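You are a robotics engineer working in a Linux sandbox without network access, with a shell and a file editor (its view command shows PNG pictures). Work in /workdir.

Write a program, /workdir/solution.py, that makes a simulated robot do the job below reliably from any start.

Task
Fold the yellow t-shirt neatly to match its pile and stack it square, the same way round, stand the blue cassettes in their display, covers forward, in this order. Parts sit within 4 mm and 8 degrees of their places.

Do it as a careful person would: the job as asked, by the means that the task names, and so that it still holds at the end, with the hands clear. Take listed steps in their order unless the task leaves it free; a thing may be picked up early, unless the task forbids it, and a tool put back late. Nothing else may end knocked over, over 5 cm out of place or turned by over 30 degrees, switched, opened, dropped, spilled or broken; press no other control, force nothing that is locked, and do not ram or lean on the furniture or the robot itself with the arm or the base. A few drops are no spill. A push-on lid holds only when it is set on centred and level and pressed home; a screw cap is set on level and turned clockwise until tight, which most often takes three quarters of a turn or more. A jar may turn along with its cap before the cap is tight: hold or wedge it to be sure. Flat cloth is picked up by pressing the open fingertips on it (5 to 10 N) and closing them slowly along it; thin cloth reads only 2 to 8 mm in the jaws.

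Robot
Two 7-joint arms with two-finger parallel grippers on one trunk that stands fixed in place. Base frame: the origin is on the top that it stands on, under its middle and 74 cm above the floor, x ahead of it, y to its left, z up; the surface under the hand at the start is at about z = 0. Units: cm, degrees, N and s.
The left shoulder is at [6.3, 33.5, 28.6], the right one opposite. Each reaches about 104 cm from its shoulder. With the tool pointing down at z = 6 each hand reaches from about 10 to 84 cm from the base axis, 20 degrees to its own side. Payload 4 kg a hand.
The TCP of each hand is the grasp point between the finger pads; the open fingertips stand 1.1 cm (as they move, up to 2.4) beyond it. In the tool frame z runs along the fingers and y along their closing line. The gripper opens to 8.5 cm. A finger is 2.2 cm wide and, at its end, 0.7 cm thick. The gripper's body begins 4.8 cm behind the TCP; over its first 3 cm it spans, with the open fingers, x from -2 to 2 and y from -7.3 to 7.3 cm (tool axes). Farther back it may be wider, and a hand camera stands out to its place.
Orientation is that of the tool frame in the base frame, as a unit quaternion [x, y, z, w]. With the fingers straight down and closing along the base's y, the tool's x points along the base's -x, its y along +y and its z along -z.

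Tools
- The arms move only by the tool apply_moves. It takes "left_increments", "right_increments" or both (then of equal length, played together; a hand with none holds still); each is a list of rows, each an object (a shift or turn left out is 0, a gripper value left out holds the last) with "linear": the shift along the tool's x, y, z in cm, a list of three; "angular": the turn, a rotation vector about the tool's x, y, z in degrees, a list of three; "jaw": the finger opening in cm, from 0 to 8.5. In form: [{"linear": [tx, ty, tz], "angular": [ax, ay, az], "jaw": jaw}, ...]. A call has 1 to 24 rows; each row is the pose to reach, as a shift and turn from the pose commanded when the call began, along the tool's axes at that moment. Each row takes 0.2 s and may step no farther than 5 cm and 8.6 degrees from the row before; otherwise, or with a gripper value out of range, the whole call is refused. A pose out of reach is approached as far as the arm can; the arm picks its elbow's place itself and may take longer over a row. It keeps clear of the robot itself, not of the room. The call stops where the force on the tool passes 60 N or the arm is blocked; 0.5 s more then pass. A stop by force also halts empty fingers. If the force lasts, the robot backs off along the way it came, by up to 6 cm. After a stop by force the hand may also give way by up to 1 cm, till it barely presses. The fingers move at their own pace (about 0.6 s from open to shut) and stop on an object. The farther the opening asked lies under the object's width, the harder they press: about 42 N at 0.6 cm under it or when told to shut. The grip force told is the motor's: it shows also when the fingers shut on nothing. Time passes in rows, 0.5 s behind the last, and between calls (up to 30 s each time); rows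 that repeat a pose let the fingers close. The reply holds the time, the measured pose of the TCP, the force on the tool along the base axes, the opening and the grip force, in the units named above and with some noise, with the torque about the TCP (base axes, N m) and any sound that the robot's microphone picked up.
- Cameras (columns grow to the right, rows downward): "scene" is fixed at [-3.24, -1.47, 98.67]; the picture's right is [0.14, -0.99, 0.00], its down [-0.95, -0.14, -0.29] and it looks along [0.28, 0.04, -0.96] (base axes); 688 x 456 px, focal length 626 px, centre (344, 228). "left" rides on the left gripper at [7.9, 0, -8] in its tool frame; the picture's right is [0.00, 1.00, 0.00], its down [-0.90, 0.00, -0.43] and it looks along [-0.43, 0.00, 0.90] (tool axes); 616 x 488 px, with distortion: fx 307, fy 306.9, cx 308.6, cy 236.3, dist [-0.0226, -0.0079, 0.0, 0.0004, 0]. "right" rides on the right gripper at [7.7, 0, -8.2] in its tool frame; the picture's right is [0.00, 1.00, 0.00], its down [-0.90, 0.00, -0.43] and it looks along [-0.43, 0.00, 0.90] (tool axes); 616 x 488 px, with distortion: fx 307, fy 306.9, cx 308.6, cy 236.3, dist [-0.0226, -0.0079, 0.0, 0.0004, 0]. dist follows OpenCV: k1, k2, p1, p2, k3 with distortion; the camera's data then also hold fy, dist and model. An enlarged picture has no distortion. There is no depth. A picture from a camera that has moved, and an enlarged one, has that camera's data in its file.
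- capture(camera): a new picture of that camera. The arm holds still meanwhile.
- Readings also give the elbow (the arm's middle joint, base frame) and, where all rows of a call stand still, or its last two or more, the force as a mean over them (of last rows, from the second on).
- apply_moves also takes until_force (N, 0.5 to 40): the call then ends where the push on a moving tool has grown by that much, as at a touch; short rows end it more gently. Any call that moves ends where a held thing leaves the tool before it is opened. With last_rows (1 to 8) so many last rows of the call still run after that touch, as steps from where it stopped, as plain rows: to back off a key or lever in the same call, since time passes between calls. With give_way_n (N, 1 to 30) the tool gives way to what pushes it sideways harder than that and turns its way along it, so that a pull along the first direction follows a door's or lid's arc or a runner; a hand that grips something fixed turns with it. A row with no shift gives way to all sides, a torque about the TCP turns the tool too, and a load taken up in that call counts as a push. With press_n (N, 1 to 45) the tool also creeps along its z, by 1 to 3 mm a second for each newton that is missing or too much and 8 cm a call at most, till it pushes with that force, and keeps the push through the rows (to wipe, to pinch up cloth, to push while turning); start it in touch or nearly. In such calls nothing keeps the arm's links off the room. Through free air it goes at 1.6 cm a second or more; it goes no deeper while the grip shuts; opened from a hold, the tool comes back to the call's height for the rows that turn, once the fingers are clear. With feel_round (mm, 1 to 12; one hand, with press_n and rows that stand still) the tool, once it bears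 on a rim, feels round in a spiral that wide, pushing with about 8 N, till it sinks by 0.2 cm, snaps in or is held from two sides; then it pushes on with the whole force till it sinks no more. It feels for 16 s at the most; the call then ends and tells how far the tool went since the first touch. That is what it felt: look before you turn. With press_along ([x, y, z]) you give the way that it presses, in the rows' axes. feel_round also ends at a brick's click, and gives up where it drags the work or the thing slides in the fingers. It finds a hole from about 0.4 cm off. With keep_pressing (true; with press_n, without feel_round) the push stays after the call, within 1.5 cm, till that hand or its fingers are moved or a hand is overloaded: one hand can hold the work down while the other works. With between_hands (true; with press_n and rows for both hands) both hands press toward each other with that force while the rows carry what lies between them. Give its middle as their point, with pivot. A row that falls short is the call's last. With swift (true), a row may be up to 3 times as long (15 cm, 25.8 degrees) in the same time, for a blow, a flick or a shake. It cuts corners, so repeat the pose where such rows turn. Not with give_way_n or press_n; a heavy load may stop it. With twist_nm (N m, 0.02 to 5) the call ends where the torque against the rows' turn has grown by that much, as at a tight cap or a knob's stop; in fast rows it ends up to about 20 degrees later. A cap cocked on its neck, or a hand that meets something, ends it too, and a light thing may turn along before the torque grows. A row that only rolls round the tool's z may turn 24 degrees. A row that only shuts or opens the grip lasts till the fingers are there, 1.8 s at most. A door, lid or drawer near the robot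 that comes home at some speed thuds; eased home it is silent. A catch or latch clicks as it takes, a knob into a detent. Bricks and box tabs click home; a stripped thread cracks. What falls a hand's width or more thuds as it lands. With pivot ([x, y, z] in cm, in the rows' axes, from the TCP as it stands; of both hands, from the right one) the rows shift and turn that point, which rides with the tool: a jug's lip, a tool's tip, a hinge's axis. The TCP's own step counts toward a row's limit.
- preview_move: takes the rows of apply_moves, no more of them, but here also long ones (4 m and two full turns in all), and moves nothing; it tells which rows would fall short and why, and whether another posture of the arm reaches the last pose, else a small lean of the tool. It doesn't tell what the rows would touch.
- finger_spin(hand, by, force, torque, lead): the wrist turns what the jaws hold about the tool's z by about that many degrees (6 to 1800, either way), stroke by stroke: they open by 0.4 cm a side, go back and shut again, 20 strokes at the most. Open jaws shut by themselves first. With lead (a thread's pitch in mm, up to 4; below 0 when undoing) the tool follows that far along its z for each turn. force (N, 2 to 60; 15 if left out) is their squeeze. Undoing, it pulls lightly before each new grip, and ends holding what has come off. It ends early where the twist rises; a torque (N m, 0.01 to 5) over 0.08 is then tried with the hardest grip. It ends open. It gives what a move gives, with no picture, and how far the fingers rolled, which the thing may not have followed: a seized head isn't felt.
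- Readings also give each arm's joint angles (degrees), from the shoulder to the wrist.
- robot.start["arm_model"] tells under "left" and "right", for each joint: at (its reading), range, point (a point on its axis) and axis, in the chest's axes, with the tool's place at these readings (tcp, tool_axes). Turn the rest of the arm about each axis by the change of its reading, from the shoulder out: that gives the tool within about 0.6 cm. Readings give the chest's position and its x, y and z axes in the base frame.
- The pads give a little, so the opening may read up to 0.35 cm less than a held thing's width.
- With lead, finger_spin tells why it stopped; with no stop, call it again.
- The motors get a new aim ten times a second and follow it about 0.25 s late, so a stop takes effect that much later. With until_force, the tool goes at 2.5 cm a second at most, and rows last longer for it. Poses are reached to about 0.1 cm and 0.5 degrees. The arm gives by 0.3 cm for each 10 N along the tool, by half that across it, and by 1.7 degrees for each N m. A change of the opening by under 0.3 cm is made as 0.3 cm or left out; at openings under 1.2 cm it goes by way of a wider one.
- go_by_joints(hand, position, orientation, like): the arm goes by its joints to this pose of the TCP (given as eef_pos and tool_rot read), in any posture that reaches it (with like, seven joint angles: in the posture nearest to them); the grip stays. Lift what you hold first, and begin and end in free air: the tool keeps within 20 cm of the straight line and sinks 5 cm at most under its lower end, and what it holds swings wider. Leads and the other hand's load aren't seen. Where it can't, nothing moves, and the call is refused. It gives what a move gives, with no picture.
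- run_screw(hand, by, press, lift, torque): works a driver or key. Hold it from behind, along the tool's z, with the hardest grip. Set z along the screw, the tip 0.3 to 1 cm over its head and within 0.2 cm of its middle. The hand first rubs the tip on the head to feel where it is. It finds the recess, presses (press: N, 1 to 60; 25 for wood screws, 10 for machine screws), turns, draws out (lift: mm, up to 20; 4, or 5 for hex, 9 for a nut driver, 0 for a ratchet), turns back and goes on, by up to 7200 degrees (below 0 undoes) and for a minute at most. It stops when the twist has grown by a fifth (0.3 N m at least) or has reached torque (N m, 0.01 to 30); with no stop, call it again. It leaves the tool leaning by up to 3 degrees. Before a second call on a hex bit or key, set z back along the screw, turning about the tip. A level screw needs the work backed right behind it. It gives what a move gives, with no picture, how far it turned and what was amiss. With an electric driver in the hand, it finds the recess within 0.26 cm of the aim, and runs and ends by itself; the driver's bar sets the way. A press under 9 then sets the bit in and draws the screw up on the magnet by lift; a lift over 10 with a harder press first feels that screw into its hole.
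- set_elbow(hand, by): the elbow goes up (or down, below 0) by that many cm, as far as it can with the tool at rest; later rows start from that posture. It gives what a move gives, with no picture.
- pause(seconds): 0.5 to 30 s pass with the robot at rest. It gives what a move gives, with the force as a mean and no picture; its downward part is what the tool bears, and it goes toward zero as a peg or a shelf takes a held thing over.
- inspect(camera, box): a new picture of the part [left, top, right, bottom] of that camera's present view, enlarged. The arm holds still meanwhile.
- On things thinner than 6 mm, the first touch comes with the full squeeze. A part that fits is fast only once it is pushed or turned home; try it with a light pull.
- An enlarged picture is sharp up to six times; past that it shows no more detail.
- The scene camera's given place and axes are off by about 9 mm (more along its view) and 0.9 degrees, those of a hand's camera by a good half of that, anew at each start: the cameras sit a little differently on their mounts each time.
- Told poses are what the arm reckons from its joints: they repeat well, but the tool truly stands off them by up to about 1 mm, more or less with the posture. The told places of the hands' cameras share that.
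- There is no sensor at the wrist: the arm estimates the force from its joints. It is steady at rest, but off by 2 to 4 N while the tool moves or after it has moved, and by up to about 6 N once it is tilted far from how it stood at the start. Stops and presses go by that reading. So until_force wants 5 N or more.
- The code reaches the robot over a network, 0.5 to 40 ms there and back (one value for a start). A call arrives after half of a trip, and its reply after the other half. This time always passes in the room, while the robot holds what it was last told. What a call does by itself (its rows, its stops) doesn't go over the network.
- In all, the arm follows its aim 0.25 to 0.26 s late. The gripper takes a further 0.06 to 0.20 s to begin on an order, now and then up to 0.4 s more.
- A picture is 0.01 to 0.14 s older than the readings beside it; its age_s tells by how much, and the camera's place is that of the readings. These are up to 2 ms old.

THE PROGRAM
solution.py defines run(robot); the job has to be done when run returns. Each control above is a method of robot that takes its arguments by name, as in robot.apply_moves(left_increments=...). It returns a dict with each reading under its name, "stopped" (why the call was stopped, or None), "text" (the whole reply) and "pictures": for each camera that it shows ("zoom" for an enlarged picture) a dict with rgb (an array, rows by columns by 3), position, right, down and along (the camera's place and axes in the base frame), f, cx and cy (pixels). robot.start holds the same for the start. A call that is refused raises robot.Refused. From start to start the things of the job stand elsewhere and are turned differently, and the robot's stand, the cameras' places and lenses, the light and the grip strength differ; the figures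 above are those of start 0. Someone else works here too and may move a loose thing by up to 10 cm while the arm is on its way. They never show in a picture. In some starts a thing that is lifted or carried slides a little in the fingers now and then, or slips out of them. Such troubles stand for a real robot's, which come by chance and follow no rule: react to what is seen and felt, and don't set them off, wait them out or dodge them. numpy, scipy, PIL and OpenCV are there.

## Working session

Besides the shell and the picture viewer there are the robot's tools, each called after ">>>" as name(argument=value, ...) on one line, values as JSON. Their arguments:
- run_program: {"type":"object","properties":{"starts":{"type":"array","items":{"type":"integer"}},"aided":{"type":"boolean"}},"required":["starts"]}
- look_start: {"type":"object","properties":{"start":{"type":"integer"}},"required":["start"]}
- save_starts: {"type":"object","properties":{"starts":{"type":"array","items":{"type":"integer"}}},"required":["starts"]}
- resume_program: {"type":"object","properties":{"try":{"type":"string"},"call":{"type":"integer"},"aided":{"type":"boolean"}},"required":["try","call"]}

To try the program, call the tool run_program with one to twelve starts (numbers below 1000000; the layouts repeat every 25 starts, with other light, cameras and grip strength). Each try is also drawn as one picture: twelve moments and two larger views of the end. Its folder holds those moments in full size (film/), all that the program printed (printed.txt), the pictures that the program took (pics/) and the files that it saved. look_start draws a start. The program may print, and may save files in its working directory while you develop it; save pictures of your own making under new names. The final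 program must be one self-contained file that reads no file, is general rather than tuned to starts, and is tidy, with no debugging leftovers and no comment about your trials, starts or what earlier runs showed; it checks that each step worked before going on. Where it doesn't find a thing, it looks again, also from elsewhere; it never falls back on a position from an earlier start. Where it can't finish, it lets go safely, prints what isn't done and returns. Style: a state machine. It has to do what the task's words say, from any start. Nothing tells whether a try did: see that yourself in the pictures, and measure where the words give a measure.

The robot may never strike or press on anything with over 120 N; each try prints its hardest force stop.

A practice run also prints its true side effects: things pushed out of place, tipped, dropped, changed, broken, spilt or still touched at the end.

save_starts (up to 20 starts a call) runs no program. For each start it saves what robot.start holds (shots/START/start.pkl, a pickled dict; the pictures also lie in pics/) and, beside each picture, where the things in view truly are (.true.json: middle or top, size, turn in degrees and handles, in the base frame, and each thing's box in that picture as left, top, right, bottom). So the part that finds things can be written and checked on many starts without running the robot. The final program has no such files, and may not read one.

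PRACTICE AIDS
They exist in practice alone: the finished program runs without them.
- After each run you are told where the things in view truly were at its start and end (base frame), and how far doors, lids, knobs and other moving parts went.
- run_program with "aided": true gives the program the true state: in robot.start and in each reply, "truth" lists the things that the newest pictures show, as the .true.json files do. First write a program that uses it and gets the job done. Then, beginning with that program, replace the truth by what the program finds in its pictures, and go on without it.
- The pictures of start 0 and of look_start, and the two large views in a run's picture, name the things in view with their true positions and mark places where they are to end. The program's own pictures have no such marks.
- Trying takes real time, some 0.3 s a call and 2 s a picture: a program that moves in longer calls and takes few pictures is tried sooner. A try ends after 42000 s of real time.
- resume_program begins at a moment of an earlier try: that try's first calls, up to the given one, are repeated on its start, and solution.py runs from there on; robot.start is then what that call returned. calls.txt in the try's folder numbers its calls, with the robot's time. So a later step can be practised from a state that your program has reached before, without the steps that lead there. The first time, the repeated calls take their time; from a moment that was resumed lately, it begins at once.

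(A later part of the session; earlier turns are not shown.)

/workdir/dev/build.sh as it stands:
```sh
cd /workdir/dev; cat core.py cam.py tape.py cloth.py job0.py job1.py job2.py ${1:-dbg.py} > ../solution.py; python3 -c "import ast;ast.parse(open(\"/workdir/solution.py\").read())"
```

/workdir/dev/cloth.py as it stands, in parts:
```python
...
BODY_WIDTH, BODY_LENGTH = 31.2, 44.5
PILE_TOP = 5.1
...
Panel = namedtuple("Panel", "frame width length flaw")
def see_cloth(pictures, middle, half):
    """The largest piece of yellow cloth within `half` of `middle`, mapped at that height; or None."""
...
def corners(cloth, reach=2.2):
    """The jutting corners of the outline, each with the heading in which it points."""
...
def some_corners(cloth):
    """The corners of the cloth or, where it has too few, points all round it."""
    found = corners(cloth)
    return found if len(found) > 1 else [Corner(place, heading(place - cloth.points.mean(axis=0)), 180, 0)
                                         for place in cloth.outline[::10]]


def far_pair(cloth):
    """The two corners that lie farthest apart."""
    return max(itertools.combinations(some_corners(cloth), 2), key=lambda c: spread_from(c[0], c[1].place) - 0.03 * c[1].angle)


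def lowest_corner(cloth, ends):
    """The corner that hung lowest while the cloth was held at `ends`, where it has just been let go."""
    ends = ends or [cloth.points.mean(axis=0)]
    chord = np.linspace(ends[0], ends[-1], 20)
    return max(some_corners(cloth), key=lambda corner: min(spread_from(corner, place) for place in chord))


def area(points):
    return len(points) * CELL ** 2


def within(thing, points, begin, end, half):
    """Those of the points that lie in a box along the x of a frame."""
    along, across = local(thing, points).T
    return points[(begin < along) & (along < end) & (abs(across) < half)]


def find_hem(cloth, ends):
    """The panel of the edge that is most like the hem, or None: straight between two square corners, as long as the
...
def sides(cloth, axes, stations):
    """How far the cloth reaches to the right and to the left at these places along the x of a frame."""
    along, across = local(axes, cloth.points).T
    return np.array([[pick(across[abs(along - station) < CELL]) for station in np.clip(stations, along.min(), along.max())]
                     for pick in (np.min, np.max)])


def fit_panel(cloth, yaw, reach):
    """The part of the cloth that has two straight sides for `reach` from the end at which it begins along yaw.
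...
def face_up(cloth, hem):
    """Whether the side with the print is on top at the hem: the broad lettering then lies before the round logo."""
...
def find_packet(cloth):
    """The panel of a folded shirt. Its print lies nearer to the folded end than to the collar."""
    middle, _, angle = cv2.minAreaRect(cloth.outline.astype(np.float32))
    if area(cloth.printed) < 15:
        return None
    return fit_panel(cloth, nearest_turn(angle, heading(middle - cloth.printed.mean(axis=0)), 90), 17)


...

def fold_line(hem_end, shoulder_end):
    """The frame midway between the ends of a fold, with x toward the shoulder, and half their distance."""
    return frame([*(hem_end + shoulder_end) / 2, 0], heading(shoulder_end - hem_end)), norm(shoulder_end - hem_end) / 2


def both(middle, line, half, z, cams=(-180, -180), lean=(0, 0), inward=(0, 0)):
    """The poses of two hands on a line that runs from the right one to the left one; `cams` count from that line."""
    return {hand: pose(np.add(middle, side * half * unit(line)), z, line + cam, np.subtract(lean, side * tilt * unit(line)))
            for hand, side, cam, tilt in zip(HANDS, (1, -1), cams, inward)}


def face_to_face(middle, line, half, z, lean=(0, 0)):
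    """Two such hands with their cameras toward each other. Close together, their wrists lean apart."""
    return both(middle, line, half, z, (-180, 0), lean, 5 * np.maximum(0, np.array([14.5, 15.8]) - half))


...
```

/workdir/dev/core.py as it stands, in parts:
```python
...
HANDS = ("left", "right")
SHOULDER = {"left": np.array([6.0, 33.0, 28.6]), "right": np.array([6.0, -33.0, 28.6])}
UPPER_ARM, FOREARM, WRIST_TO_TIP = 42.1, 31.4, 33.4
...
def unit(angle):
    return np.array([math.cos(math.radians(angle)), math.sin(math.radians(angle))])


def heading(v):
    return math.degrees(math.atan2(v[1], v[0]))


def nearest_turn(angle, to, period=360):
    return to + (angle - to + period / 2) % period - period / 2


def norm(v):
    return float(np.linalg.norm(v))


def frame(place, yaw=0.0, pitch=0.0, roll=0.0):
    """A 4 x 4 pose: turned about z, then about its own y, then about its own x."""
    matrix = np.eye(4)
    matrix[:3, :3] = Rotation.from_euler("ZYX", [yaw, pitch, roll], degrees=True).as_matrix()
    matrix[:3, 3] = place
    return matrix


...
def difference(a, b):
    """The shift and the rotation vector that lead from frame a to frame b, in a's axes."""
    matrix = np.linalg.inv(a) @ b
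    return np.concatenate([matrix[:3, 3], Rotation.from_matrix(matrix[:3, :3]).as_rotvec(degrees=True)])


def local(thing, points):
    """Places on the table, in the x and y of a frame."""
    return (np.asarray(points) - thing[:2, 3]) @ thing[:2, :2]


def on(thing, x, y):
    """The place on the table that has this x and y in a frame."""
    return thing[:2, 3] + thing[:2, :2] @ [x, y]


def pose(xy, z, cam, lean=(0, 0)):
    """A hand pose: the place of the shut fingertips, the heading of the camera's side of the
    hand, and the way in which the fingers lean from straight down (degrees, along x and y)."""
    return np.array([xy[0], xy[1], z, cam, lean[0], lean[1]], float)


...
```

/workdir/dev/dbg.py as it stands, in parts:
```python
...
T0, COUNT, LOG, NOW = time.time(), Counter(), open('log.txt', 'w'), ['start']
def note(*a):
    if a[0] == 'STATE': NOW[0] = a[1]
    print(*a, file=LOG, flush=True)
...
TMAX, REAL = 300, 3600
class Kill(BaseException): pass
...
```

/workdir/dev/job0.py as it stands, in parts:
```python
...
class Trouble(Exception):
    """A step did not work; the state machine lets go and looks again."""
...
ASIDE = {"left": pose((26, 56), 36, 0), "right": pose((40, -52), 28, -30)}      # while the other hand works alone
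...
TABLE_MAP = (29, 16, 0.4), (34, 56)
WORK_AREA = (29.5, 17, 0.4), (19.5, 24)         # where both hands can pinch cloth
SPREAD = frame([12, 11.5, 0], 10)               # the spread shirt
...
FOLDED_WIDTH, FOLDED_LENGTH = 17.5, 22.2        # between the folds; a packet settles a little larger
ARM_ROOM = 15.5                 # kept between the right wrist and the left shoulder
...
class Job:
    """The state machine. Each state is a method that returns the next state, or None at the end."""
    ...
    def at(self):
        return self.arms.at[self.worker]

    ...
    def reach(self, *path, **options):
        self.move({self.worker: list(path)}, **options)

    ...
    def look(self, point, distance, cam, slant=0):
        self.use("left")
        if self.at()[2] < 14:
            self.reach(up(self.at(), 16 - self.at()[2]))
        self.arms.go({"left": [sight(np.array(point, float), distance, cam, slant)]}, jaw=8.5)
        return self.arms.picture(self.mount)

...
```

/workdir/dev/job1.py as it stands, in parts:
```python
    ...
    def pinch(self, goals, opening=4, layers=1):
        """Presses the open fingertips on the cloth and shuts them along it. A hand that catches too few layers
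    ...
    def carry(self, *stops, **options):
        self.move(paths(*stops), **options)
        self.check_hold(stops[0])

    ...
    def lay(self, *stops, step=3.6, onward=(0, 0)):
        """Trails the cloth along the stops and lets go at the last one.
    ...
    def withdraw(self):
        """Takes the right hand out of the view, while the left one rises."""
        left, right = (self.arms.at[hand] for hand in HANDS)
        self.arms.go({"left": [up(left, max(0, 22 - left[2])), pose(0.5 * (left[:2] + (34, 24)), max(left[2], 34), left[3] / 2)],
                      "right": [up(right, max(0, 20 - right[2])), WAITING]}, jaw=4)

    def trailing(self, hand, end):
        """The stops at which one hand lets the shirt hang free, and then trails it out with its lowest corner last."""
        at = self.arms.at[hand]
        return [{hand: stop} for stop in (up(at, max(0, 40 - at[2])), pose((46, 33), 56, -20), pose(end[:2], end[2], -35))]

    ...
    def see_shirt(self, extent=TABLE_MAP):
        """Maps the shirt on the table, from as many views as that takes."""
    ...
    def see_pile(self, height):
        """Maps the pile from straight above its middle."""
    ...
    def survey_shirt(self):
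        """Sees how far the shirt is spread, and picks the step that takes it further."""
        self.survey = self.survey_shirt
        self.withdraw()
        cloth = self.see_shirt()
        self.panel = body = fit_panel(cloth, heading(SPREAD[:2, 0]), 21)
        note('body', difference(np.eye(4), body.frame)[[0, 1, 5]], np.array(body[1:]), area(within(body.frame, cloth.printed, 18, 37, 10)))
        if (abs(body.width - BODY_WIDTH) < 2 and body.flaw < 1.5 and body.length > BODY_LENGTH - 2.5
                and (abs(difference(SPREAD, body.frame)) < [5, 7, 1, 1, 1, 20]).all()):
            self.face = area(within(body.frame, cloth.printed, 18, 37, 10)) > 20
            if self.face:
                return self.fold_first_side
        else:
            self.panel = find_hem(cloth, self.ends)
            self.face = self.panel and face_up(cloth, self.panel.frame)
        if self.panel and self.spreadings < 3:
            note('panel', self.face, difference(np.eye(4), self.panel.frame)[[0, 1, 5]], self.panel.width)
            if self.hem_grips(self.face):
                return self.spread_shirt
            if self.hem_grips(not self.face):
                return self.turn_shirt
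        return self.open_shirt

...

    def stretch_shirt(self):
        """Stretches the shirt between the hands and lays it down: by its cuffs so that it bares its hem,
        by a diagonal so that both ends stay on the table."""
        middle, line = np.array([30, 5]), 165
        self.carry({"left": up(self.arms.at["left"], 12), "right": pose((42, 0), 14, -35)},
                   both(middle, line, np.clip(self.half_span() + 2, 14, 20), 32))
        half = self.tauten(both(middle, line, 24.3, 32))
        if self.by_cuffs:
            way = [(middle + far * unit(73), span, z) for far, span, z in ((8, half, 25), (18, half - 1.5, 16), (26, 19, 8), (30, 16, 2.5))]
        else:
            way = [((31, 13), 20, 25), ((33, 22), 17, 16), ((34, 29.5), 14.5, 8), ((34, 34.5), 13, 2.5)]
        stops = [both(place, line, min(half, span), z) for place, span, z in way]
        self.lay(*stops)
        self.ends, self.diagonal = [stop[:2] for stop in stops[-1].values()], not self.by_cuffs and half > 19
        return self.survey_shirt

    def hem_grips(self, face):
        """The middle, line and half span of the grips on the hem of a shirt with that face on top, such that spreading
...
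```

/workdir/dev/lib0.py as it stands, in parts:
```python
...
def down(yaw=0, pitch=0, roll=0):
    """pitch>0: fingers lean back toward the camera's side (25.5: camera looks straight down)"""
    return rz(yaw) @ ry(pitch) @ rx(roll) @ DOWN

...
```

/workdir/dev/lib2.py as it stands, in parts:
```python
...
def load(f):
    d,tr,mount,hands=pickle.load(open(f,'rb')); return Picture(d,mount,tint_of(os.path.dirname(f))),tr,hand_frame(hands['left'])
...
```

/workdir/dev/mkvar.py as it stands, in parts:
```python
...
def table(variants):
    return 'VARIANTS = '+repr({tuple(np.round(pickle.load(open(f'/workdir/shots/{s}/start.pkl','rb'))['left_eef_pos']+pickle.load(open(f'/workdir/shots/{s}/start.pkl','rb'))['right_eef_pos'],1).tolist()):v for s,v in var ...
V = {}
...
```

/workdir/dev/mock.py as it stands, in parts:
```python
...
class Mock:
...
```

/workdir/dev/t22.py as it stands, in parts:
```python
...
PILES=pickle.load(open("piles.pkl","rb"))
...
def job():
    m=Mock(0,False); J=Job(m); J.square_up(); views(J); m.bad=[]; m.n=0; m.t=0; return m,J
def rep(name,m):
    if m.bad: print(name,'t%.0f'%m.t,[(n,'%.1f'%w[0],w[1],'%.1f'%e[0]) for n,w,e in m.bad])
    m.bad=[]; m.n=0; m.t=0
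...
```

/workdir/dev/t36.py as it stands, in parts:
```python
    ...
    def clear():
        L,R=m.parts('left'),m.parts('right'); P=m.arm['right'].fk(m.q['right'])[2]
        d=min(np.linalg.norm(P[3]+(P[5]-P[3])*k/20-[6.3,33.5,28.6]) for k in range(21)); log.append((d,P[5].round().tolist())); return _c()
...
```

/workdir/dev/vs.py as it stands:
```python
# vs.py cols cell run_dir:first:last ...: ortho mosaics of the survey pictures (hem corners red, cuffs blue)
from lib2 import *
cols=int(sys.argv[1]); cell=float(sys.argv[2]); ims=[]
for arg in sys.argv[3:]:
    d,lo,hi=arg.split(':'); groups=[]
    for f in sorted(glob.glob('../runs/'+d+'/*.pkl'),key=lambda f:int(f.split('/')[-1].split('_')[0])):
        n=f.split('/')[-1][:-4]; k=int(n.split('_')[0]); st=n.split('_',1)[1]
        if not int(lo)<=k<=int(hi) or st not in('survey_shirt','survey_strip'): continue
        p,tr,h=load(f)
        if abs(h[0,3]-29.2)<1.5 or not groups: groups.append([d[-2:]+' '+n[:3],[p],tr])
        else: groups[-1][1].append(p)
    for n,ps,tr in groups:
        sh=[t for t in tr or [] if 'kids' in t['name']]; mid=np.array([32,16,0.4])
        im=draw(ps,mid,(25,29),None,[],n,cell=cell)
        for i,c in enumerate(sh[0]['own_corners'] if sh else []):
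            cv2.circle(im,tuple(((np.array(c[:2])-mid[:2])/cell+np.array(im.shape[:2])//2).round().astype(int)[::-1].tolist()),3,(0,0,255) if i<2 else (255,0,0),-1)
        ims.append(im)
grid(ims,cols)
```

View /workdir/runs/024_start58/film.png

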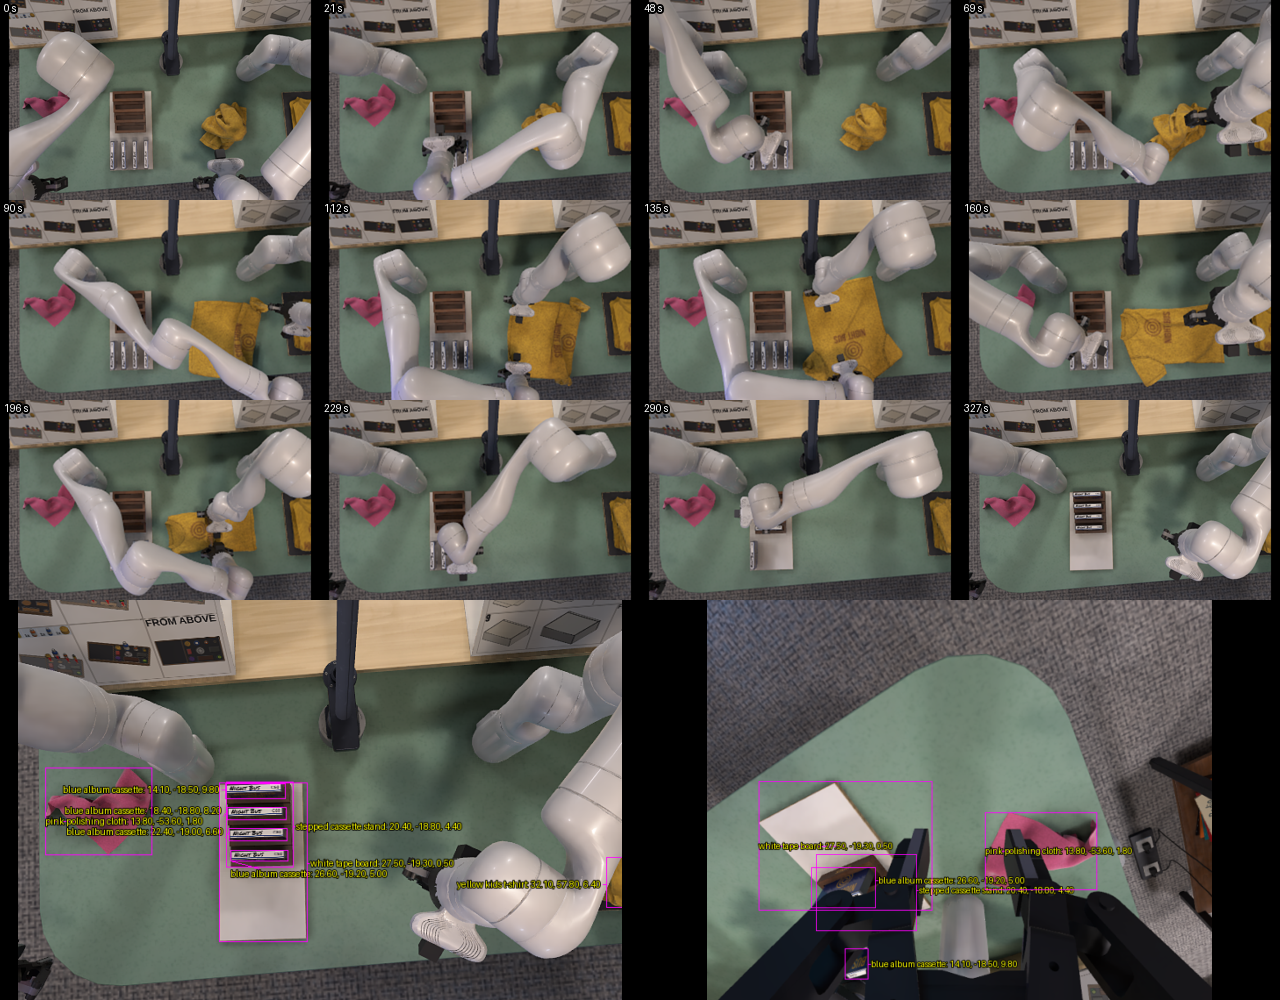

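```bash
cd /workdir/dev; cat t22.py | head -60; cat mkvar.py | head -40; grep -n "half, cams" job1_017.py job1_020.py; grep -n -B1 -A3 "inward" job1_017.py | head -40
```

```text
exec(open('/workdir/dev/lib2.py').read()+''.join(open('/workdir/dev/'+f).read() for f in('job0.py','job1.py','job2.py')))
from mock import Mock
import json
PILES=pickle.load(open("piles.pkl","rb"))
LAYERS={1:0.07,2:0.07,4:0.07}
def job():
    m=Mock(0,False); J=Job(m); J.square_up(); views(J); m.bad=[]; m.n=0; m.t=0; return m,J
def rep(name,m):
    if m.bad: print(name,'t%.0f'%m.t,[(n,'%.1f'%w[0],w[1],'%.1f'%e[0]) for n,w,e in m.bad])
    m.bad=[]; m.n=0; m.t=0
def views(J):
    J.withdraw()
    for v in SHIRT_VIEWS[:2]: J.look(*v)
if __name__=='__main__':
    C=lambda x,y,o:Corner(np.array([x,y],float),o,80,0)
    for diag,first,second in ((False,C(25,7,-120),C(45,32,80)),(False,C(15,15,170),C(34,20,80)),(False,C(48,33,40),C(44,30,80)),(False,C(25,38,100),C(40,26,40)),(False,C(45,-5,-60),C(30,30,80)),
                                   (True,C(25,7,-120),C(47,31,60)),(True,C(41,3,-80),C(21,38,120)),(True,C(20,12,-100),C(47,31,60))):
        m,J=job(); J.visits['stretch_shirt']=2; J.diagonal=diag; J.ends=[np.array([21.,38]),np.array([47.,31])]
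        see_cloth=lambda *a:1; q=[first,second]; lowest_corner=lambda *a:q.pop(0); some_corners=lambda c:[second]
        J.see_shirt=lambda a:[J.look(*v) for v in SHIRT_VIEWS]
        J.open_shirt(); rep(f'open {diag} {first.place}',m); J.stretch_shirt(); views(J); rep('   stretch',m)
    for W,(x,y,yaw,face) in itertools.product((30.5,27),((10,10.6,10,False),(11,12,8,False),(33,7,76,True),(33,7,76,False),(36,9,76,True),(32,5,80,False),(47,15,170,True),(47,15,170,False),(25,10,40,False),(25,10,40,True),(40,10,120,True),(40,10,120,False),(30,38,-90,True),(30,38,-90,False))):
        m,J=job(); J.panel=Panel(frame([x,y,0],yaw),W,0,0); J.face=face
        st=J.spread_shirt if J.hem_grips(face) else J.turn_shirt if J.hem_grips(not face) else None
        if st: st(); views(J)
        rep(f'{W,x,y,yaw,face} {st and st.__name__}',m)
    for x in (10,12.5):
        m,J=job(); J.panel=Panel(frame([x,11,0],10),31,0,0); J.fold_first_side(); views(J); rep('fold1',m)
    sides=lambda *a:np.full((2,5),-12.)
    m,J=job(); J.panel=Panel(frame([33.2,37,0],-90),24,44.5,0); J.fold_second_side(); views(J); rep(f'fold2',m)
    for c in PILES:
        m,J=job(); pile=Panel(frame([*c[:2],0],c[2]+90)@frame([-11.4,0,0]),18.9,22.9,0)
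        J.see_pile=lambda h:J.look((*c[:2],h),48,0); find_packet=lambda c:pile
        J.panel=Panel(frame([30.2,37,0],-90),17.5,44.5,0); J.stack_shirt(); rep(f"stack {c}",m); J.withdraw(); J.look((*c[:2],5),48,0); J.unstack_shirt(); views(J); rep(f"  unstack {c}",m)
    for line,mid,half,z,cams in ((165,(30,5),24,32,(-180,-180)),(92,(58,18),14,22,(-180,0)),(100,(20,13),14,5,(-180,0)),(-10,(33,10),14,22,(-180,0)),(180,(30,16),6.5,28,(-180,-180))):
        for lost in HANDS:
            m,J=job(); J.arms.go(paths(both((32,12),line,15,34,cams),both(mid,line,half,z,cams,inward=(0,17*(half<8)))),jaw=0); m.bad=[]; m.t=0
            J.holds_cloth=lambda h:h!=lost; J.let_go(); views(J); rep(f'let_go {line} {lost}',m)
    J.clear_hands(); rep('clear',m)
# mkvar.py: writes the variant table keyed by the start's left hand position
import pickle,numpy as np
def table(variants):
    return 'VARIANTS = '+repr({tuple(np.round(pickle.load(open(f'/workdir/shots/{s}/start.pkl','rb'))['left_eef_pos']+pickle.load(open(f'/workdir/shots/{s}/start.pkl','rb'))['right_eef_pos'],1).tolist()):v for s,v in variants.items()})+'''
V = {}
_init = Job.__init__
def init(self, robot):
    V.update(VARIANTS[min(VARIANTS, key=lambda k: norm(np.subtract(k, list(robot.start['left_eef_pos']) + list(robot.start['right_eef_pos']))))]); note('V', V); _init(self, robot)
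Job.__init__ = init
'''
job1_017.py:173:        half, cams = min(18.5, (48 - fold[0, 3]) / fold[0, 0] / 2), (-180, 0)
job1_017.py:200:        half, cams = 18.2, (-180, 0)
job1_017.py:214:        half, cams, inward = self.panel.width / 2 - V['inset'], (-180, -180), (0, 22)
job1_020.py:196:        half, cams = min(18.5, (48 - fold[0, 3]) / fold[0, 0] / 2), (-180, 0)
job1_020.py:222:        half, cams = 19.3, (-180, 0)
job1_020.py:236:        half, cams, inward = max(6.4, self.panel.width / 2 - V['inset']), (-180, -180), (0, 22)
213-        cross = self.panel.frame @ frame([self.panel.length - FOLDED_LENGTH, 0, 0])
214:        half, cams, inward = self.panel.width / 2 - V['inset'], (-180, -180), (0, 22)
215-        line, pile = nearest_turn(heading(cross[:2, 0]) - 90, 180), self.pile.frame
216-        across, away = nearest_turn(heading(pile[:2, 0]) - 90, 90), -pile[:2, 0]
217:        self.pinch(both(on(cross, 0, 0), line, half, 0, cams, inward=(0, 17)), over=2)
218:        self.carry(both(on(cross, 0, 0), line, half, 14, cams, inward=(0, 17)),
219:                   both(on(cross, -6, 0), line - 5, half, 30, cams, inward=(0, 17)),
220-                   both((28, 42), (line + across) / 2, half, 31, cams, (-12, 0), (0, 18)),
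221:                   both(on(pile, 24, 0), across, half, 29, cams, -27 * away, inward))
222-        self.survey = self.survey_stack
223:        self.lay(*(both(on(pile, way, 0), across, half, PILE_TOP + z, cams, lean * away, inward) for way, z, lean in (
224-            (23, 21, -27), (12, 11.5, -3), (4, 4.4, 20), (1.2, 1.7, 30))), step=3, onward=V['brush'] * away)
225-        return self.survey_stack
226-
```

```bash
cd /workdir/dev; cat > var3_body.py <<'E'
def stack_shirt(self):
    self.pile = find_packet(self.see_pile(PILE_TOP - 1.5))
    cross = self.panel.frame @ frame([self.panel.length - FOLDED_LENGTH, -V['shift'], 0])
    half, cams, inward = V['half'], (-180, -180), (V.get('left', 0), V['lean'])
    line, pile = nearest_turn(heading(cross[:2, 0]) - 90, 180), self.pile.frame @ frame([0, -V['shift'] - 0.2, 0])
    across, away = nearest_turn(heading(pile[:2, 0]) - 90, 90), -pile[:2, 0]
    pleat = self.pinch(both(on(cross, 0, 0), line, half, 0, cams, inward=inward), 7, 4)
    self.carry(both(on(cross, 0, 0), line, half, 14, cams, inward=inward),
               both(on(cross, -6, 2), line - 5, half, 30, cams, inward=inward),
               both((28, 42), (line + across) / 2, half, 31, cams, (-12, 0), inward),
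               both(on(pile, 24.5, 0), across, half, 29, cams, -27 * away, inward))
    self.survey = self.survey_stack
    right_wrist = on(pile, pleat, half + WRIST_TO_TIP * math.sin(math.radians(inward[1])))
    tilt = np.clip(math.degrees((right_wrist[0] - SHOULDER["left"][0] - ARM_ROOM) / WRIST_TO_TIP), 0, 30)
    self.lay(*(both(on(pile, way, 0), across, half, PILE_TOP + z, cams, lean * away, inward) for way, z, lean in (
        (24, FOLDED_LENGTH + 1.2 - pleat, -27), (pleat + 11.2, 11.5, tilt / 3 - 13), (pleat + 3.2, 4.4, tilt - 10),
        (pleat + 0.4, 1.7, tilt))), step=3, onward=(pleat + 1) * away)
    return self.survey_stack
_old_stack = Job.stack_shirt
Job.stack_shirt = stack_shirt
E
cat > t49.py <<'E'
exec(open('t22.py').read().split("if __name__")[0]); V={}; exec(open('var3_body.py').read())
class M2(Mock):
    def apply_moves(s,**k):
        n=len(s.bad); r=Mock.apply_moves(s,**k); return r
P=np.array(PILES); pick=[P[P[:,0].argmin()],P[P[:,0].argmax()],P[P[:,1].argmax()],P[P[:,1].argmin()],P[P[:,2].argmin()],P[P[:,2].argmax()]]
for v in eval(sys.argv[1]):
    print(v)
    for c in pick[:int(sys.argv[2])]:
        m,J=job(); pile=Panel(frame([*c[:2],0],c[2]+90)@frame([-11.4,0,0]),18.9,22.9,0)
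        J.see_pile=lambda h:J.look((*c[:2],h),48,0); find_packet=lambda c:pile
        J.panel=Panel(frame([30.8,37,0],-90),v.get('w',17.3),44.,0); V.clear(); V.update(v)
        (_old_stack(J) if 'w' in v else J.stack_shirt()); rep(f"   {c}",m)
E
time python3 t49.py "[dict(w=17.2),dict(half=5,lean=27,shift=0.3),dict(half=4.5,lean=32,shift=0.4,left=5),dict(half=4.,lean=32,shift=0.4,left=8)]" 3
```

```text
{'w': 17.2}
   [21 58 93 11] t19 [(5, '-0.4', 'L.upper-R.cam', '0.0'), (6, '-0.1', 'L.base-R.cam', '0.0')]
   [34 57 93 15] t19 [(5, '1.1', 'L.cam-R.wrist', '0.0')]
   [29 59 88 13] t19 [(5, '1.0', 'L.upper-R.vision', '0.0')]
{'half': 5, 'lean': 27, 'shift': 0.3}
   [21 58 93 11] t19 [(2, '1.0', 'L.cam-R.wrist', '0.0'), (3, '1.0', 'L.cam-R.wrist', '0.0'), (4, '1.0', 'L.cam-R.wrist', '0.0'), (5, '-2.6', 'L.upper-R.vision', '0.0'), (6, '-1.9', 'L.upper-R.vision', '0.0')]
   [34 57 93 15] t19 [(2, '0.8', 'L.cam-R.wrist', '0.0'), (3, '1.0', 'L.cam-R.wrist', '0.0'), (4, '1.0', 'L.cam-R.wrist', '0.0'), (5, '-0.1', 'L.cam-R.wrist', '0.0')]
   [29 59 88 13] t19 [(2, '0.9', 'L.cam-R.wrist', '0.0'), (3, '1.0', 'L.cam-R.wrist', '0.0'), (4, '1.0', 'L.cam-R.wrist', '0.0'), (5, '-0.1', 'L.cam-R.wrist', '0.0')]
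{'half': 4.5, 'lean': 32, 'shift': 0.4, 'left': 5}
   [21 58 93 11] t19 [(2, '1.3', 'L.cam-R.wrist', '0.0'), (3, '1.3', 'L.cam-R.wrist', '0.0'), (4, '1.3', 'L.cam-R.wrist', '0.0'), (5, '0.3', 'L.upper-R.cam', '0.0'), (6, '0.9', 'L.upper-R.cam', '0.0')]
   [34 57 93 15] t19 [(2, '1.0', 'L.cam-R.wrist', '0.0'), (3, '1.3', 'L.cam-R.wrist', '0.0'), (4, '1.3', 'L.cam-R.wrist', '0.0'), (5, '1.0', 'L.cam-R.wrist', '0.0')]
   [29 59 88 13] t19 [(2, '1.2', 'L.cam-R.wrist', '0.0'), (3, '1.3', 'L.cam-R.wrist', '0.0'), (4, '1.3', 'L.cam-R.wrist', '0.0'), (5, '0.9', 'L.cam-R.wrist', '0.0')]
{'half': 4.0, 'lean': 32, 'shift': 0.4, 'left': 8}
   [21 58 93 11] t19 [(2, '0.5', 'L.cam-R.wrist', '0.0'), (3, '0.5', 'L.cam-R.wrist', '0.0'), (4, '0.5', 'L.cam-R.wrist', '0.0'), (5, '0.4', 'L.upper-R.cam', '0.0'), (6, '1.1', 'L.upper-R.cam', '0.0')]
   [34 57 93 15] t19 [(2, '0.3', 'L.cam-R.wrist', '0.0'), (3, '0.5', 'L.cam-R.wrist', '0.0'), (4, '0.5', 'L.cam-R.wrist', '0.0'), (5, '0.8', 'L.cam-R.wrist', '0.0')]
   [29 59 88 13] t19 [(2, '0.5', 'L.cam-R.wrist', '0.0'), (3, '0.5', 'L.cam-R.wrist', '0.0'), (4, '0.5', 'L.cam-R.wrist', '0.0'), (5, '0.7', 'L.cam-R.wrist', '0.0')]
real	0m4.213s
user	0m4.202s
sys	0m0.208s
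```

```bash
cd /workdir/dev; grep -vE "^  (\.|pic)" ../runs/024_start56/log.txt | sed -n '5,75p' | cut -c1-150 | tr '\n' '|' | cut -c1-3000; echo; grep -B6 -A4 "fell short" ../runs/024_start56/log.txt | cut -c1-330; python3 vs.py 5 0.2 024_start56:9:46
```

```text
STATE survey_shirt|body [ 19.07  24.26 -28.73] [14.96 22.45  3.1 ] 0.0|hem 6.2|STATE open_shirt|open True False [35.7  9.2] []|layers 1 4 [0.36]|second [20.5 22.8]|layers 1 4 [0.32]|STATE stretch_shirt|span 48.6 False|STATE survey_shirt|body [ 23.57  27.37 -18.2 ] [22.93 31.44 18.76] 0.0|hem 4.6|face 12.800000000000002 0.0 0 19.357262438817834|panel False [35.2  13.5  76.34] 29.638488490474682|STATE spread_shirt|layers 1 4 [0.76, 0.23]|STATE survey_shirt|body [10.02 11.19 14.19] [30.94 41.41  0.25] 48.24000000000001|hem 6.2|STATE open_shirt|open False False [46.3 -4.6] []|layers 1 4 [0.0]|layers 1 4.8 [0.32]|second [33.9 26.2]|layers 1 4 [0.36]|STATE stretch_shirt|span 44.16261523549695 True|STATE survey_shirt|body [ 16.93  29.87 -28.84] [15.72 34.09  6.95] 0.0|hem 6.2|STATE open_shirt|open False True [28.3 12.2] [array([21.44, 37.86]), array([46.56, 31.14])]|second [20.5 40.4]|layers 1 4 [0.27, 0.57]|STATE stretch_shirt|TROUBLE stopped in row 8 (left hand): the held thing left the tool; the commanded pose is now the measured one |STATE let_go|STATE survey_shirt|body [17.85  8.42 37.83] [11.06 35.42  3.92] 19.960000000000004|hem 6.2|STATE open_shirt|open False False [42.5 34. ] [array([21.,  5.])]|layers 1 4 [0.48]|second [26.7 21. ]|layers 1 4 [0.32]|STATE stretch_shirt|span 45.10430567516882 True|STATE survey_shirt|body [ 17.3   34.34 -56.53] [14.76 36.97 16.15] 0.32000000000000006|hem 6.2|STATE open_shirt|open False True [37.5  4.2] [array([21.44, 37.86]), array([46.56, 31.14])]|second [20.5 39.6]|layers 1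 4 [0.27, 0.32]|STATE stretch_shirt|span 48.6 False|TROUBLE a hand fell short of its goal |STATE let_go|STATE survey_shirt|body [22.48  4.24 49.81] [10.53 35.74  4.18] 14.040000000000003|hem 6.2|STATE open_shirt|open False False [42.7 33.6] [array([21.,  5.])]|layers 1 4 [0.44]|second [34.9 21.4]|layers 1 4 [0.44]|STATE stretch_shirt|span 48.6 False|STATE survey_shirt|body [ 18.19  38.12 -68.06] [11.06 37.21 20.42] 11.800000000000002|

layers 1 4 [0.27, 0.32]
STATE stretch_shirt
  . t 317.0 real 5821 l [10.5, 10.2, 31.8, -15.5, -0.1, 0.1] w0.32 e[7, 41, 70] r [49.3, -0.1, 31.6, -15.1, -0.1, -0.6] w0.27 e[28, -22, 63]  
  . t 320.6 real 5934 l [6.4, 11.3, 31.8, -15.4, 0.1, -0.0] w0.32 e[9, 42, 70] r [53.4, -1.2, 31.9, -14.9, 0.1, 0.5] w0.27 e[30, -22, 61]  
span 48.6 False
  . t 322.5 real 6008 l [12.2, 26.0, 17.8, -15.4, -8.2, 8.9] w0.32 e[11, 46, 68] r [57.2, 16.1, 16.4, -14.8, 3.3, 3.5] w0.27 e[35, -10, 49]  EARLY left hand out of reach, approached as far as the arm can: row 7 (row 7: the arm would meet the robot's body; short by 2.6 cm and 3.0 degrees
TROUBLE a hand fell short of its goal 
STATE let_go
  . t 323.8 real 6045 l [12.2, 26.1, 17.8, -15.4, -8.2, 8.9] w4.03 e[11, 46, 68] r [57.1, 16.0, 16.4, -14.8, 3.3, 3.5] w0.27 e[35, -10, 49]  
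  . t 329.0 real 6176 l [25.9, 56.0, 36.1, 0.2, -0.1, 0.2] w4.03 e[-4, 49, 66] r [42.0, 8.1, 45.0, -34.9, 5.2, 6.1] w0.27 e[23, -19, 64]  
  . t 336.4 real 6364 r [21.0, 4.9, 11.6, -35.0, 0.1, -0.1] w2.48 e[17, -18, 66]  
```

View /workdir/dev/v.png

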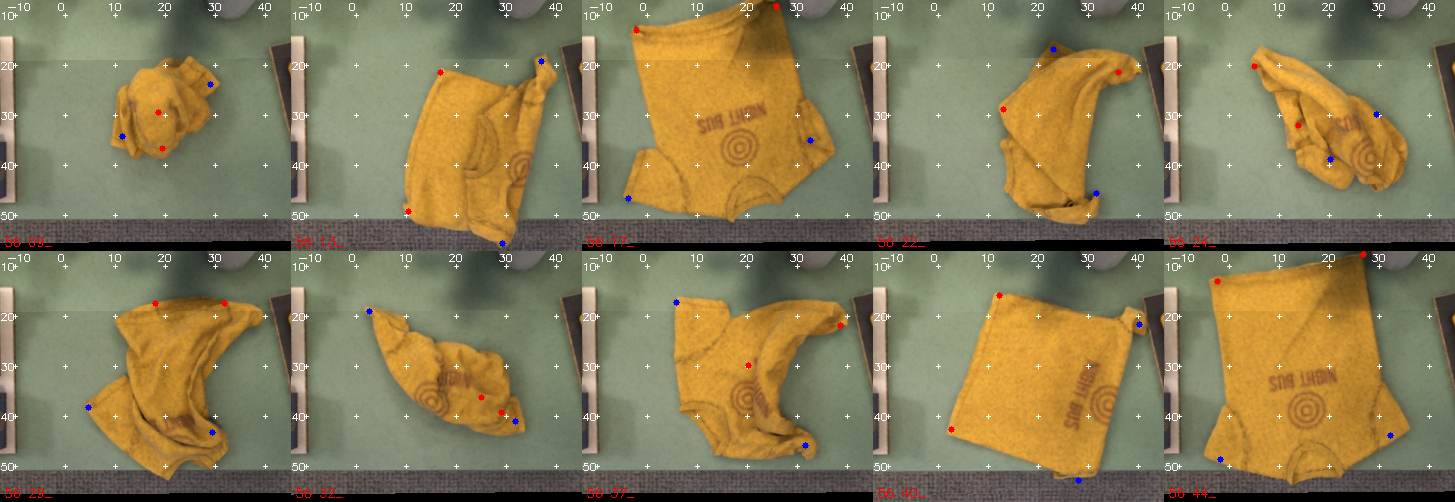

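```bash
cd /workdir/dev; python3 - <<'E'
s=open('job1.py').read()
old=s[s.index('        if (abs(body.width - BODY_WIDTH) < 2 and body.flaw < 1.5'):s.index('    def stretch_shirt(self):')]
new='''        straight = (abs(body.width - BODY_WIDTH) < 2 and body.flaw < 1.5
                    and (abs(difference(SPREAD, body.frame)) < [6, 7, 1, 1, 1, 20]).all())
        if straight and body.length > BODY_LENGTH - 2.5:
            self.face = area(within(body.frame, cloth.printed, 18, 37, 10)) > 20
            if self.face:
                return self.fold_first_side
        elif straight and body.length > BODY_LENGTH - 7:
            return self.take_cuffs
        else:
            self.panel = find_hem(cloth, self.ends)
            self.face = self.panel and face_up(cloth, self.panel.frame)
        if self.panel and self.spreadings < 3:
            note('panel', self.face, difference(np.eye(4), self.panel.frame)[[0, 1, 5]], self.panel.width)
            if self.hem_grips(self.face):
                return self.spread_shirt
            if self.hem_grips(not self.face):
                return self.turn_shirt
        return self.open_shirt

    def begin_opening(self, by_cuffs):
        """Forgets how the shirt was last laid down. Returns the part of it that both hands reach."""
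        self.ends, self.diagonal, self.by_cuffs, self.spreadings = [], False, by_cuffs, 0
        cloth = see_cloth(self.pictures, *WORK_AREA)
        if cloth is None:
            raise Trouble("the t-shirt is out of reach")
        return cloth

    def take_cuffs(self):
        """Takes a shirt that lies spread, but with its hem rolled, by the corners that jut out at its sides."""
        found = some_corners(self.begin_opening(True))
        self.pinch({hand: corner_grip(hand, max(found, key=lambda corner: side * local(self.panel.frame, corner.place)[1]))
                    for hand, side in zip(HANDS, (1, -1))})
        return self.stretch_shirt

    def open_shirt(self):
        """Takes the shirt by two far corners. The cuffs are the corners of the heap that lie farthest apart. Failing that,
        any corner and the one that hangs lowest from it span a diagonal; and when the shirt has hung from that,
        the cuffs are the corner that hung lowest and the end farther from it."""
        ends, diagonal, fresh = self.ends, self.diagonal, not self.visits["stretch_shirt"]
        cloth = self.begin_opening(fresh or diagonal)
        first = min(far_pair(cloth), key=lambda corner: corner.place[1]) if fresh else lowest_corner(cloth, ends)
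        note('open', fresh, diagonal, first.place, ends)
        grips = {"right": corner_grip("right", first)}
        if diagonal:
            end = max(ends, key=lambda place: norm(place - first.place))
            second = min(some_corners(cloth), key=lambda corner: norm(corner.place - end) + 0.03 * corner.angle)
        else:
            self.reach(ASIDE["left"])
            self.pinch(grips)
            drag = [{"right": pose(first.place, 4, grips["right"][3])}, {"right": pose((38, 0), 9, -50)}]
            self.carry(*(drag if fresh else self.trailing("right", (18, 0, 28))), step=3.5)
            second, grips = lowest_corner(self.see_shirt(WORK_AREA), [self.arms.at["right"][:2]]), {}
        note('second', second.place)
        self.pinch(grips | {"left": corner_grip("left", second)})
        return self.stretch_shirt

'''
s=s.replace(old,new).replace("(18, half - 1.5, 16)","(18, half - 2.3, 16)")
open('job1.py','w').write(s)
s=open('cloth.py').read()
s=s.replace('''def fold_line(''','''def corner_grip(hand, corner):
    """The pose that pinches a corner; the right hand turns its jaws across it."""
    cam = -22 if hand == "left" else nearest_turn(corner.outward, -20 if corner.place[1] > 0 else 90, 180)
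    return pose(corner.place - 1.7 * unit(corner.outward), 0, cam)


def fold_line(''')
open('cloth.py','w').write(s)
E
cat >> var3_body.py <<'E'
def fold_second_side(self):
    strip = self.panel.frame; a, b = V['ends']
    hem, shoulder = (np.median(sides(self.cloth, strip, np.arange(5) + begin)[0]) for begin in (3, 33))
    fold, half = fold_line(on(strip, a, hem + FOLDED_WIDTH - V['hem']), on(strip, b, shoulder + FOLDED_WIDTH - 1.3))
    line, outward, T = heading(fold[:2, 0]) + 180, fold[:2, 1], V['taut']
    self.pinch(face_to_face(on(fold, 0, 0), line, half, 0), 5, 2)
    self.lay(*(face_to_face(on(fold, 0, way), line, half - slack, z, lean * outward) for way, slack, z, lean in (
        (-4, 0, 7, 0), (-13, -T, 14, 0), (-17, -T, 14.5, 0), (-12, -T, 11.5, 0), (-5, -T, 5, 20), (0.3, 0.3 - 1.5 * T, 1, 28))),
        step=3, onward=3 * outward)
    return self.survey_strip
Job.fold_second_side = fold_second_side
_ss = Job.survey_stack
def survey_stack(self):
    if V.get('whole'): return _ss(self)
    self.withdraw()
    cloth = self.see_pile(PILE_TOP + 0.8)
    middle = self.pile.frame @ frame([self.pile.length / 2, 0, 0])
    note('stack', np.percentile(local(middle, cloth.outline), (0, 100), axis=0).T.ravel(), np.median(local(middle, cloth.printed), axis=0))
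    NOW[0] = 'oblique'; self.look((*middle[:2, 3], 6), 30, 90, 45)
    raise Kill()
Job.survey_stack = survey_stack
_f1 = Job.fold_first_side
def fold_first_side(self):
    if V.pop('cuffs', 0): return self.take_cuffs
    return _f1(self)
Job.fold_first_side = fold_first_side
E
cat > mk3.py <<'E'
from mkvar import table
C=[dict(half=5.2,lean=28,left=4,shift=0.3),dict(half=4.5,lean=32,left=6,shift=0.4),dict(half=4.0,lean=32,left=9,shift=0.4)]
F=[dict(ends=(2.6,39),hem=0.7,taut=0),dict(ends=(2.6,39),hem=0.7,taut=0.4),dict(ends=(4.5,37.5),hem=0.5,taut=0)]
v={72:C[1]|F[0]|dict(whole=1),106:C[0]|F[0],100:C[0]|F[1],101:C[0]|F[2],102:C[0]|F[1]|dict(cuffs=1),
   103:C[1]|F[1],104:C[1]|F[2],105:C[1]|F[0],107:C[1]|F[2],108:C[2]|F[0],109:C[2]|F[1],110:C[2]|F[2]}
open('var3.py','w').write('TMAX, REAL = 600, 6300\n'+table(v)+open('var3_body.py').read())
E
python3 mk3.py; sh build.sh "dbg.py var3.py"; python3 - <<'E'
import pickle
for s in (6,106,131): print(pickle.load(open(f'/workdir/shots/{s}/start.pkl','rb'))['left_eef_pos'])
E
cat > t50.py <<'E'
exec(open('t22.py').read().split("if __name__")[0])
for f in (glob.glob('../runs/024_start56/1[78]_survey_shirt.pkl'),glob.glob('../runs/024_start56/4[45]_survey_shirt.pkl'),glob.glob('../runs/024_start69/*survey_shirt.pkl')):
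    f=sorted(f)[-2:]; m,J=job(); J.pictures=[load(x)[0] for x in f]; c=see_cloth(J.pictures,*TABLE_MAP); J.panel=fit_panel(c,10,21)
    _p=J.pinch; J.pinch=lambda g,*a:(print({h:v[:4] for h,v in g.items()}),_p(g,*a))
    tr=[t for t in load(f[0])[1] if 'kids' in t['name']][0]; print({k:v for k,v in tr.items() if k not in('box','name')})
    J.take_cuffs(); rep('take',m); J.stretch_shirt(); rep('stretch',m)
E
python3 t50.py; python3 t22.py | head -20
```

```text
[45.85, 3.15, 37.5]
[45.28, 8.39, 32.99]
[53.59, 9.12, 28.75]
{'centre': [29.5, 16.2, 0.4], 'corners': [[46.7, -3.8, 0.7], [37.3, 37.5, 0.8], [6.3, 25.9, 1.2], [12.5, -2.8, 0.8]], 'top_z': 3.2, 'own_corners': [[8.1, 25.7, 1.9], [13.0, -2.2, 1.5], [46.7, -3.8, 0.7], [34.9, 32.6, 1.5]], 'lies_open': 0.88, 'neck': [48.2, 21.5, 0.2]}
{'left': array([ 36.78,  35.73,   0.  , -22.  ]), 'right': array([ 45.52,  -3.09,   0.  , 117.38])}
{'centre': [32.3, 14.6, 0.4], 'corners': [[47.6, -4.7, 1.1], [42.3, 35.8, 1.1], [7.6, 26.8, 1.1], [13.2, -3.8, 1.0]], 'top_z': 1.9, 'own_corners': [[7.6, 26.8, 1.1], [13.0, -2.4, 0.1], [48.6, -1.9, 0.2], [43.8, 32.3, 0.6]], 'lies_open': 0.89, 'neck': [52.3, 17.4, 0.0]}
{'left': array([ 42.05,  34.16,   0.  , -22.  ]), 'right': array([ 47.11,  -3.29,   0.  , 117.63])}
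{'centre': [31.5, 13.4, 0.4], 'corners': [[49.6, -2.1, 0.9], [41.2, 34.0, 0.9], [6.5, 24.2, 1.0], [11.2, -2.8, 1.0]], 'top_z': 2.5, 'own_corners': [[6.6, 23.7, 2.0], [14.0, -0.4, 1.0], [46.4, 2.5, 1.5], [38.7, 28.9, 1.8]], 'lies_open': 0.89, 'neck': [50.6, 16.1, 0.2]}
{'left': array([ 40.62,  32.37,   0.  , -22.  ]), 'right': array([ 47.95,  -1.74,   0.  , 132.4 ])}
(30.5, 10, 10.6, 10, False) turn_shirt t21 [(1, '1.5', 'L.vision-R.cam', '0.0'), (2, '1.5', 'L.vision-R.cam', '0.0')]
(30.5, 11, 12, 8, False) turn_shirt t22 [(1, '0.9', 'L.vision-R.cam', '0.0'), (2, '0.9', 'L.vision-R.cam', '0.0'), (3, '1.5', 'L.vision-R.cam', '0.0')]
(27, 10, 10.6, 10, False) turn_shirt t23 [(1, '-0.2', 'L.vision-R.cam', '0.0'), (2, '-0.2', 'L.vision-R.cam', '0.0'), (3, '0.7', 'L.vision-R.cam', '0.0')]
(27, 11, 12, 8, False) turn_shirt t23 [(1, '-0.3', 'L.vision-R.cam', '0.0'), (2, '-0.3', 'L.vision-R.cam', '0.0'), (3, '0.4', 'L.vision-R.cam', '0.0')]
stack (33, 57, 83, 10) t19 [(5, '1.2', 'L.cam-R.wrist', '0.0')]
stack (29, 55, 83, 0) t19 [(5, '-0.2', 'L.upper-R.vision', '0.0'), (6, '0.6', 'L.upper-R.vision', '0.0')]
stack (32, 56, 78, 7) t19 [(5, '0.5', 'L.upper-R.vision', '0.0'), (6, '1.4', 'L.upper-R.vision', '0.0')]
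stack (24, 58, 99, 9) t19 [(5, '1.4', 'L.cam-R.wrist', '0.0')]
  unstack (24, 58, 99, 9) t37 [(6, '-6.4', 'L.upper-pole', '0.0'), (7, '-3.0', 'L.fore-pole', '0.0'), (8, '0.8', 'L.upper-pole', '0.0')]
stack (26, 56, 95, 4) t19 [(5, '1.2', 'L.upper-R.vision', '0.0')]
stack (28, 56, 88, 2) t19 [(5, '0.4', 'L.upper-R.vision', '0.0'), (6, '1.3', 'L.upper-R.vision', '0.0')]
stack (21, 58, 93, 11) t19 [(5, '-0.3', 'L.upper-R.cam', '0.0'), (6, '-0.1', 'L.base-R.cam', '0.0')]
  unstack (21, 58, 93, 11) t38 [(6, '-6.4', 'L.upper-pole', '0.0'), (7, '-3.0', 'L.fore-pole', '0.0'), (8, '0.8', 'L.upper-pole', '0.0')]
stack (27, 55, 103, 6) t19 [(5, '1.5', 'L.cam-R.wrist', '0.0')]
stack (32, 56, 77, 1) t19 [(5, '0.3', 'L.upper-R.vision', '0.0'), (6, '1.2', 'L.upper-R.vision', '0.0')]
stack (31, 58, 88, 8) t19 [(5, '1.3', 'L.cam-R.wrist', '0.0')]
stack (31, 53, 98, 3) t18 [(5, '1.4', 'L.cam-R.wrist', '0.0')]
stack (33, 54, 83, 23) t19 [(5, '1.2', 'L.cam-R.wrist', '0.0')]
stack (34, 57, 93, 15) t19 [(5, '1.4', 'L.cam-R.wrist', '0.0')]
stack (28, 53, 94, 17) t18 [(5, '1.4', 'L.cam-R.wrist', '0.0')]
```

```bash
cd /workdir/dev; tail -5 ../solution.py | cut -c1-150
```

```text
_f1 = Job.fold_first_side
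def fold_first_side(self):
    if V.pop('cuffs', 0): return self.take_cuffs
    return _f1(self)
Job.fold_first_side = fold_first_side
```

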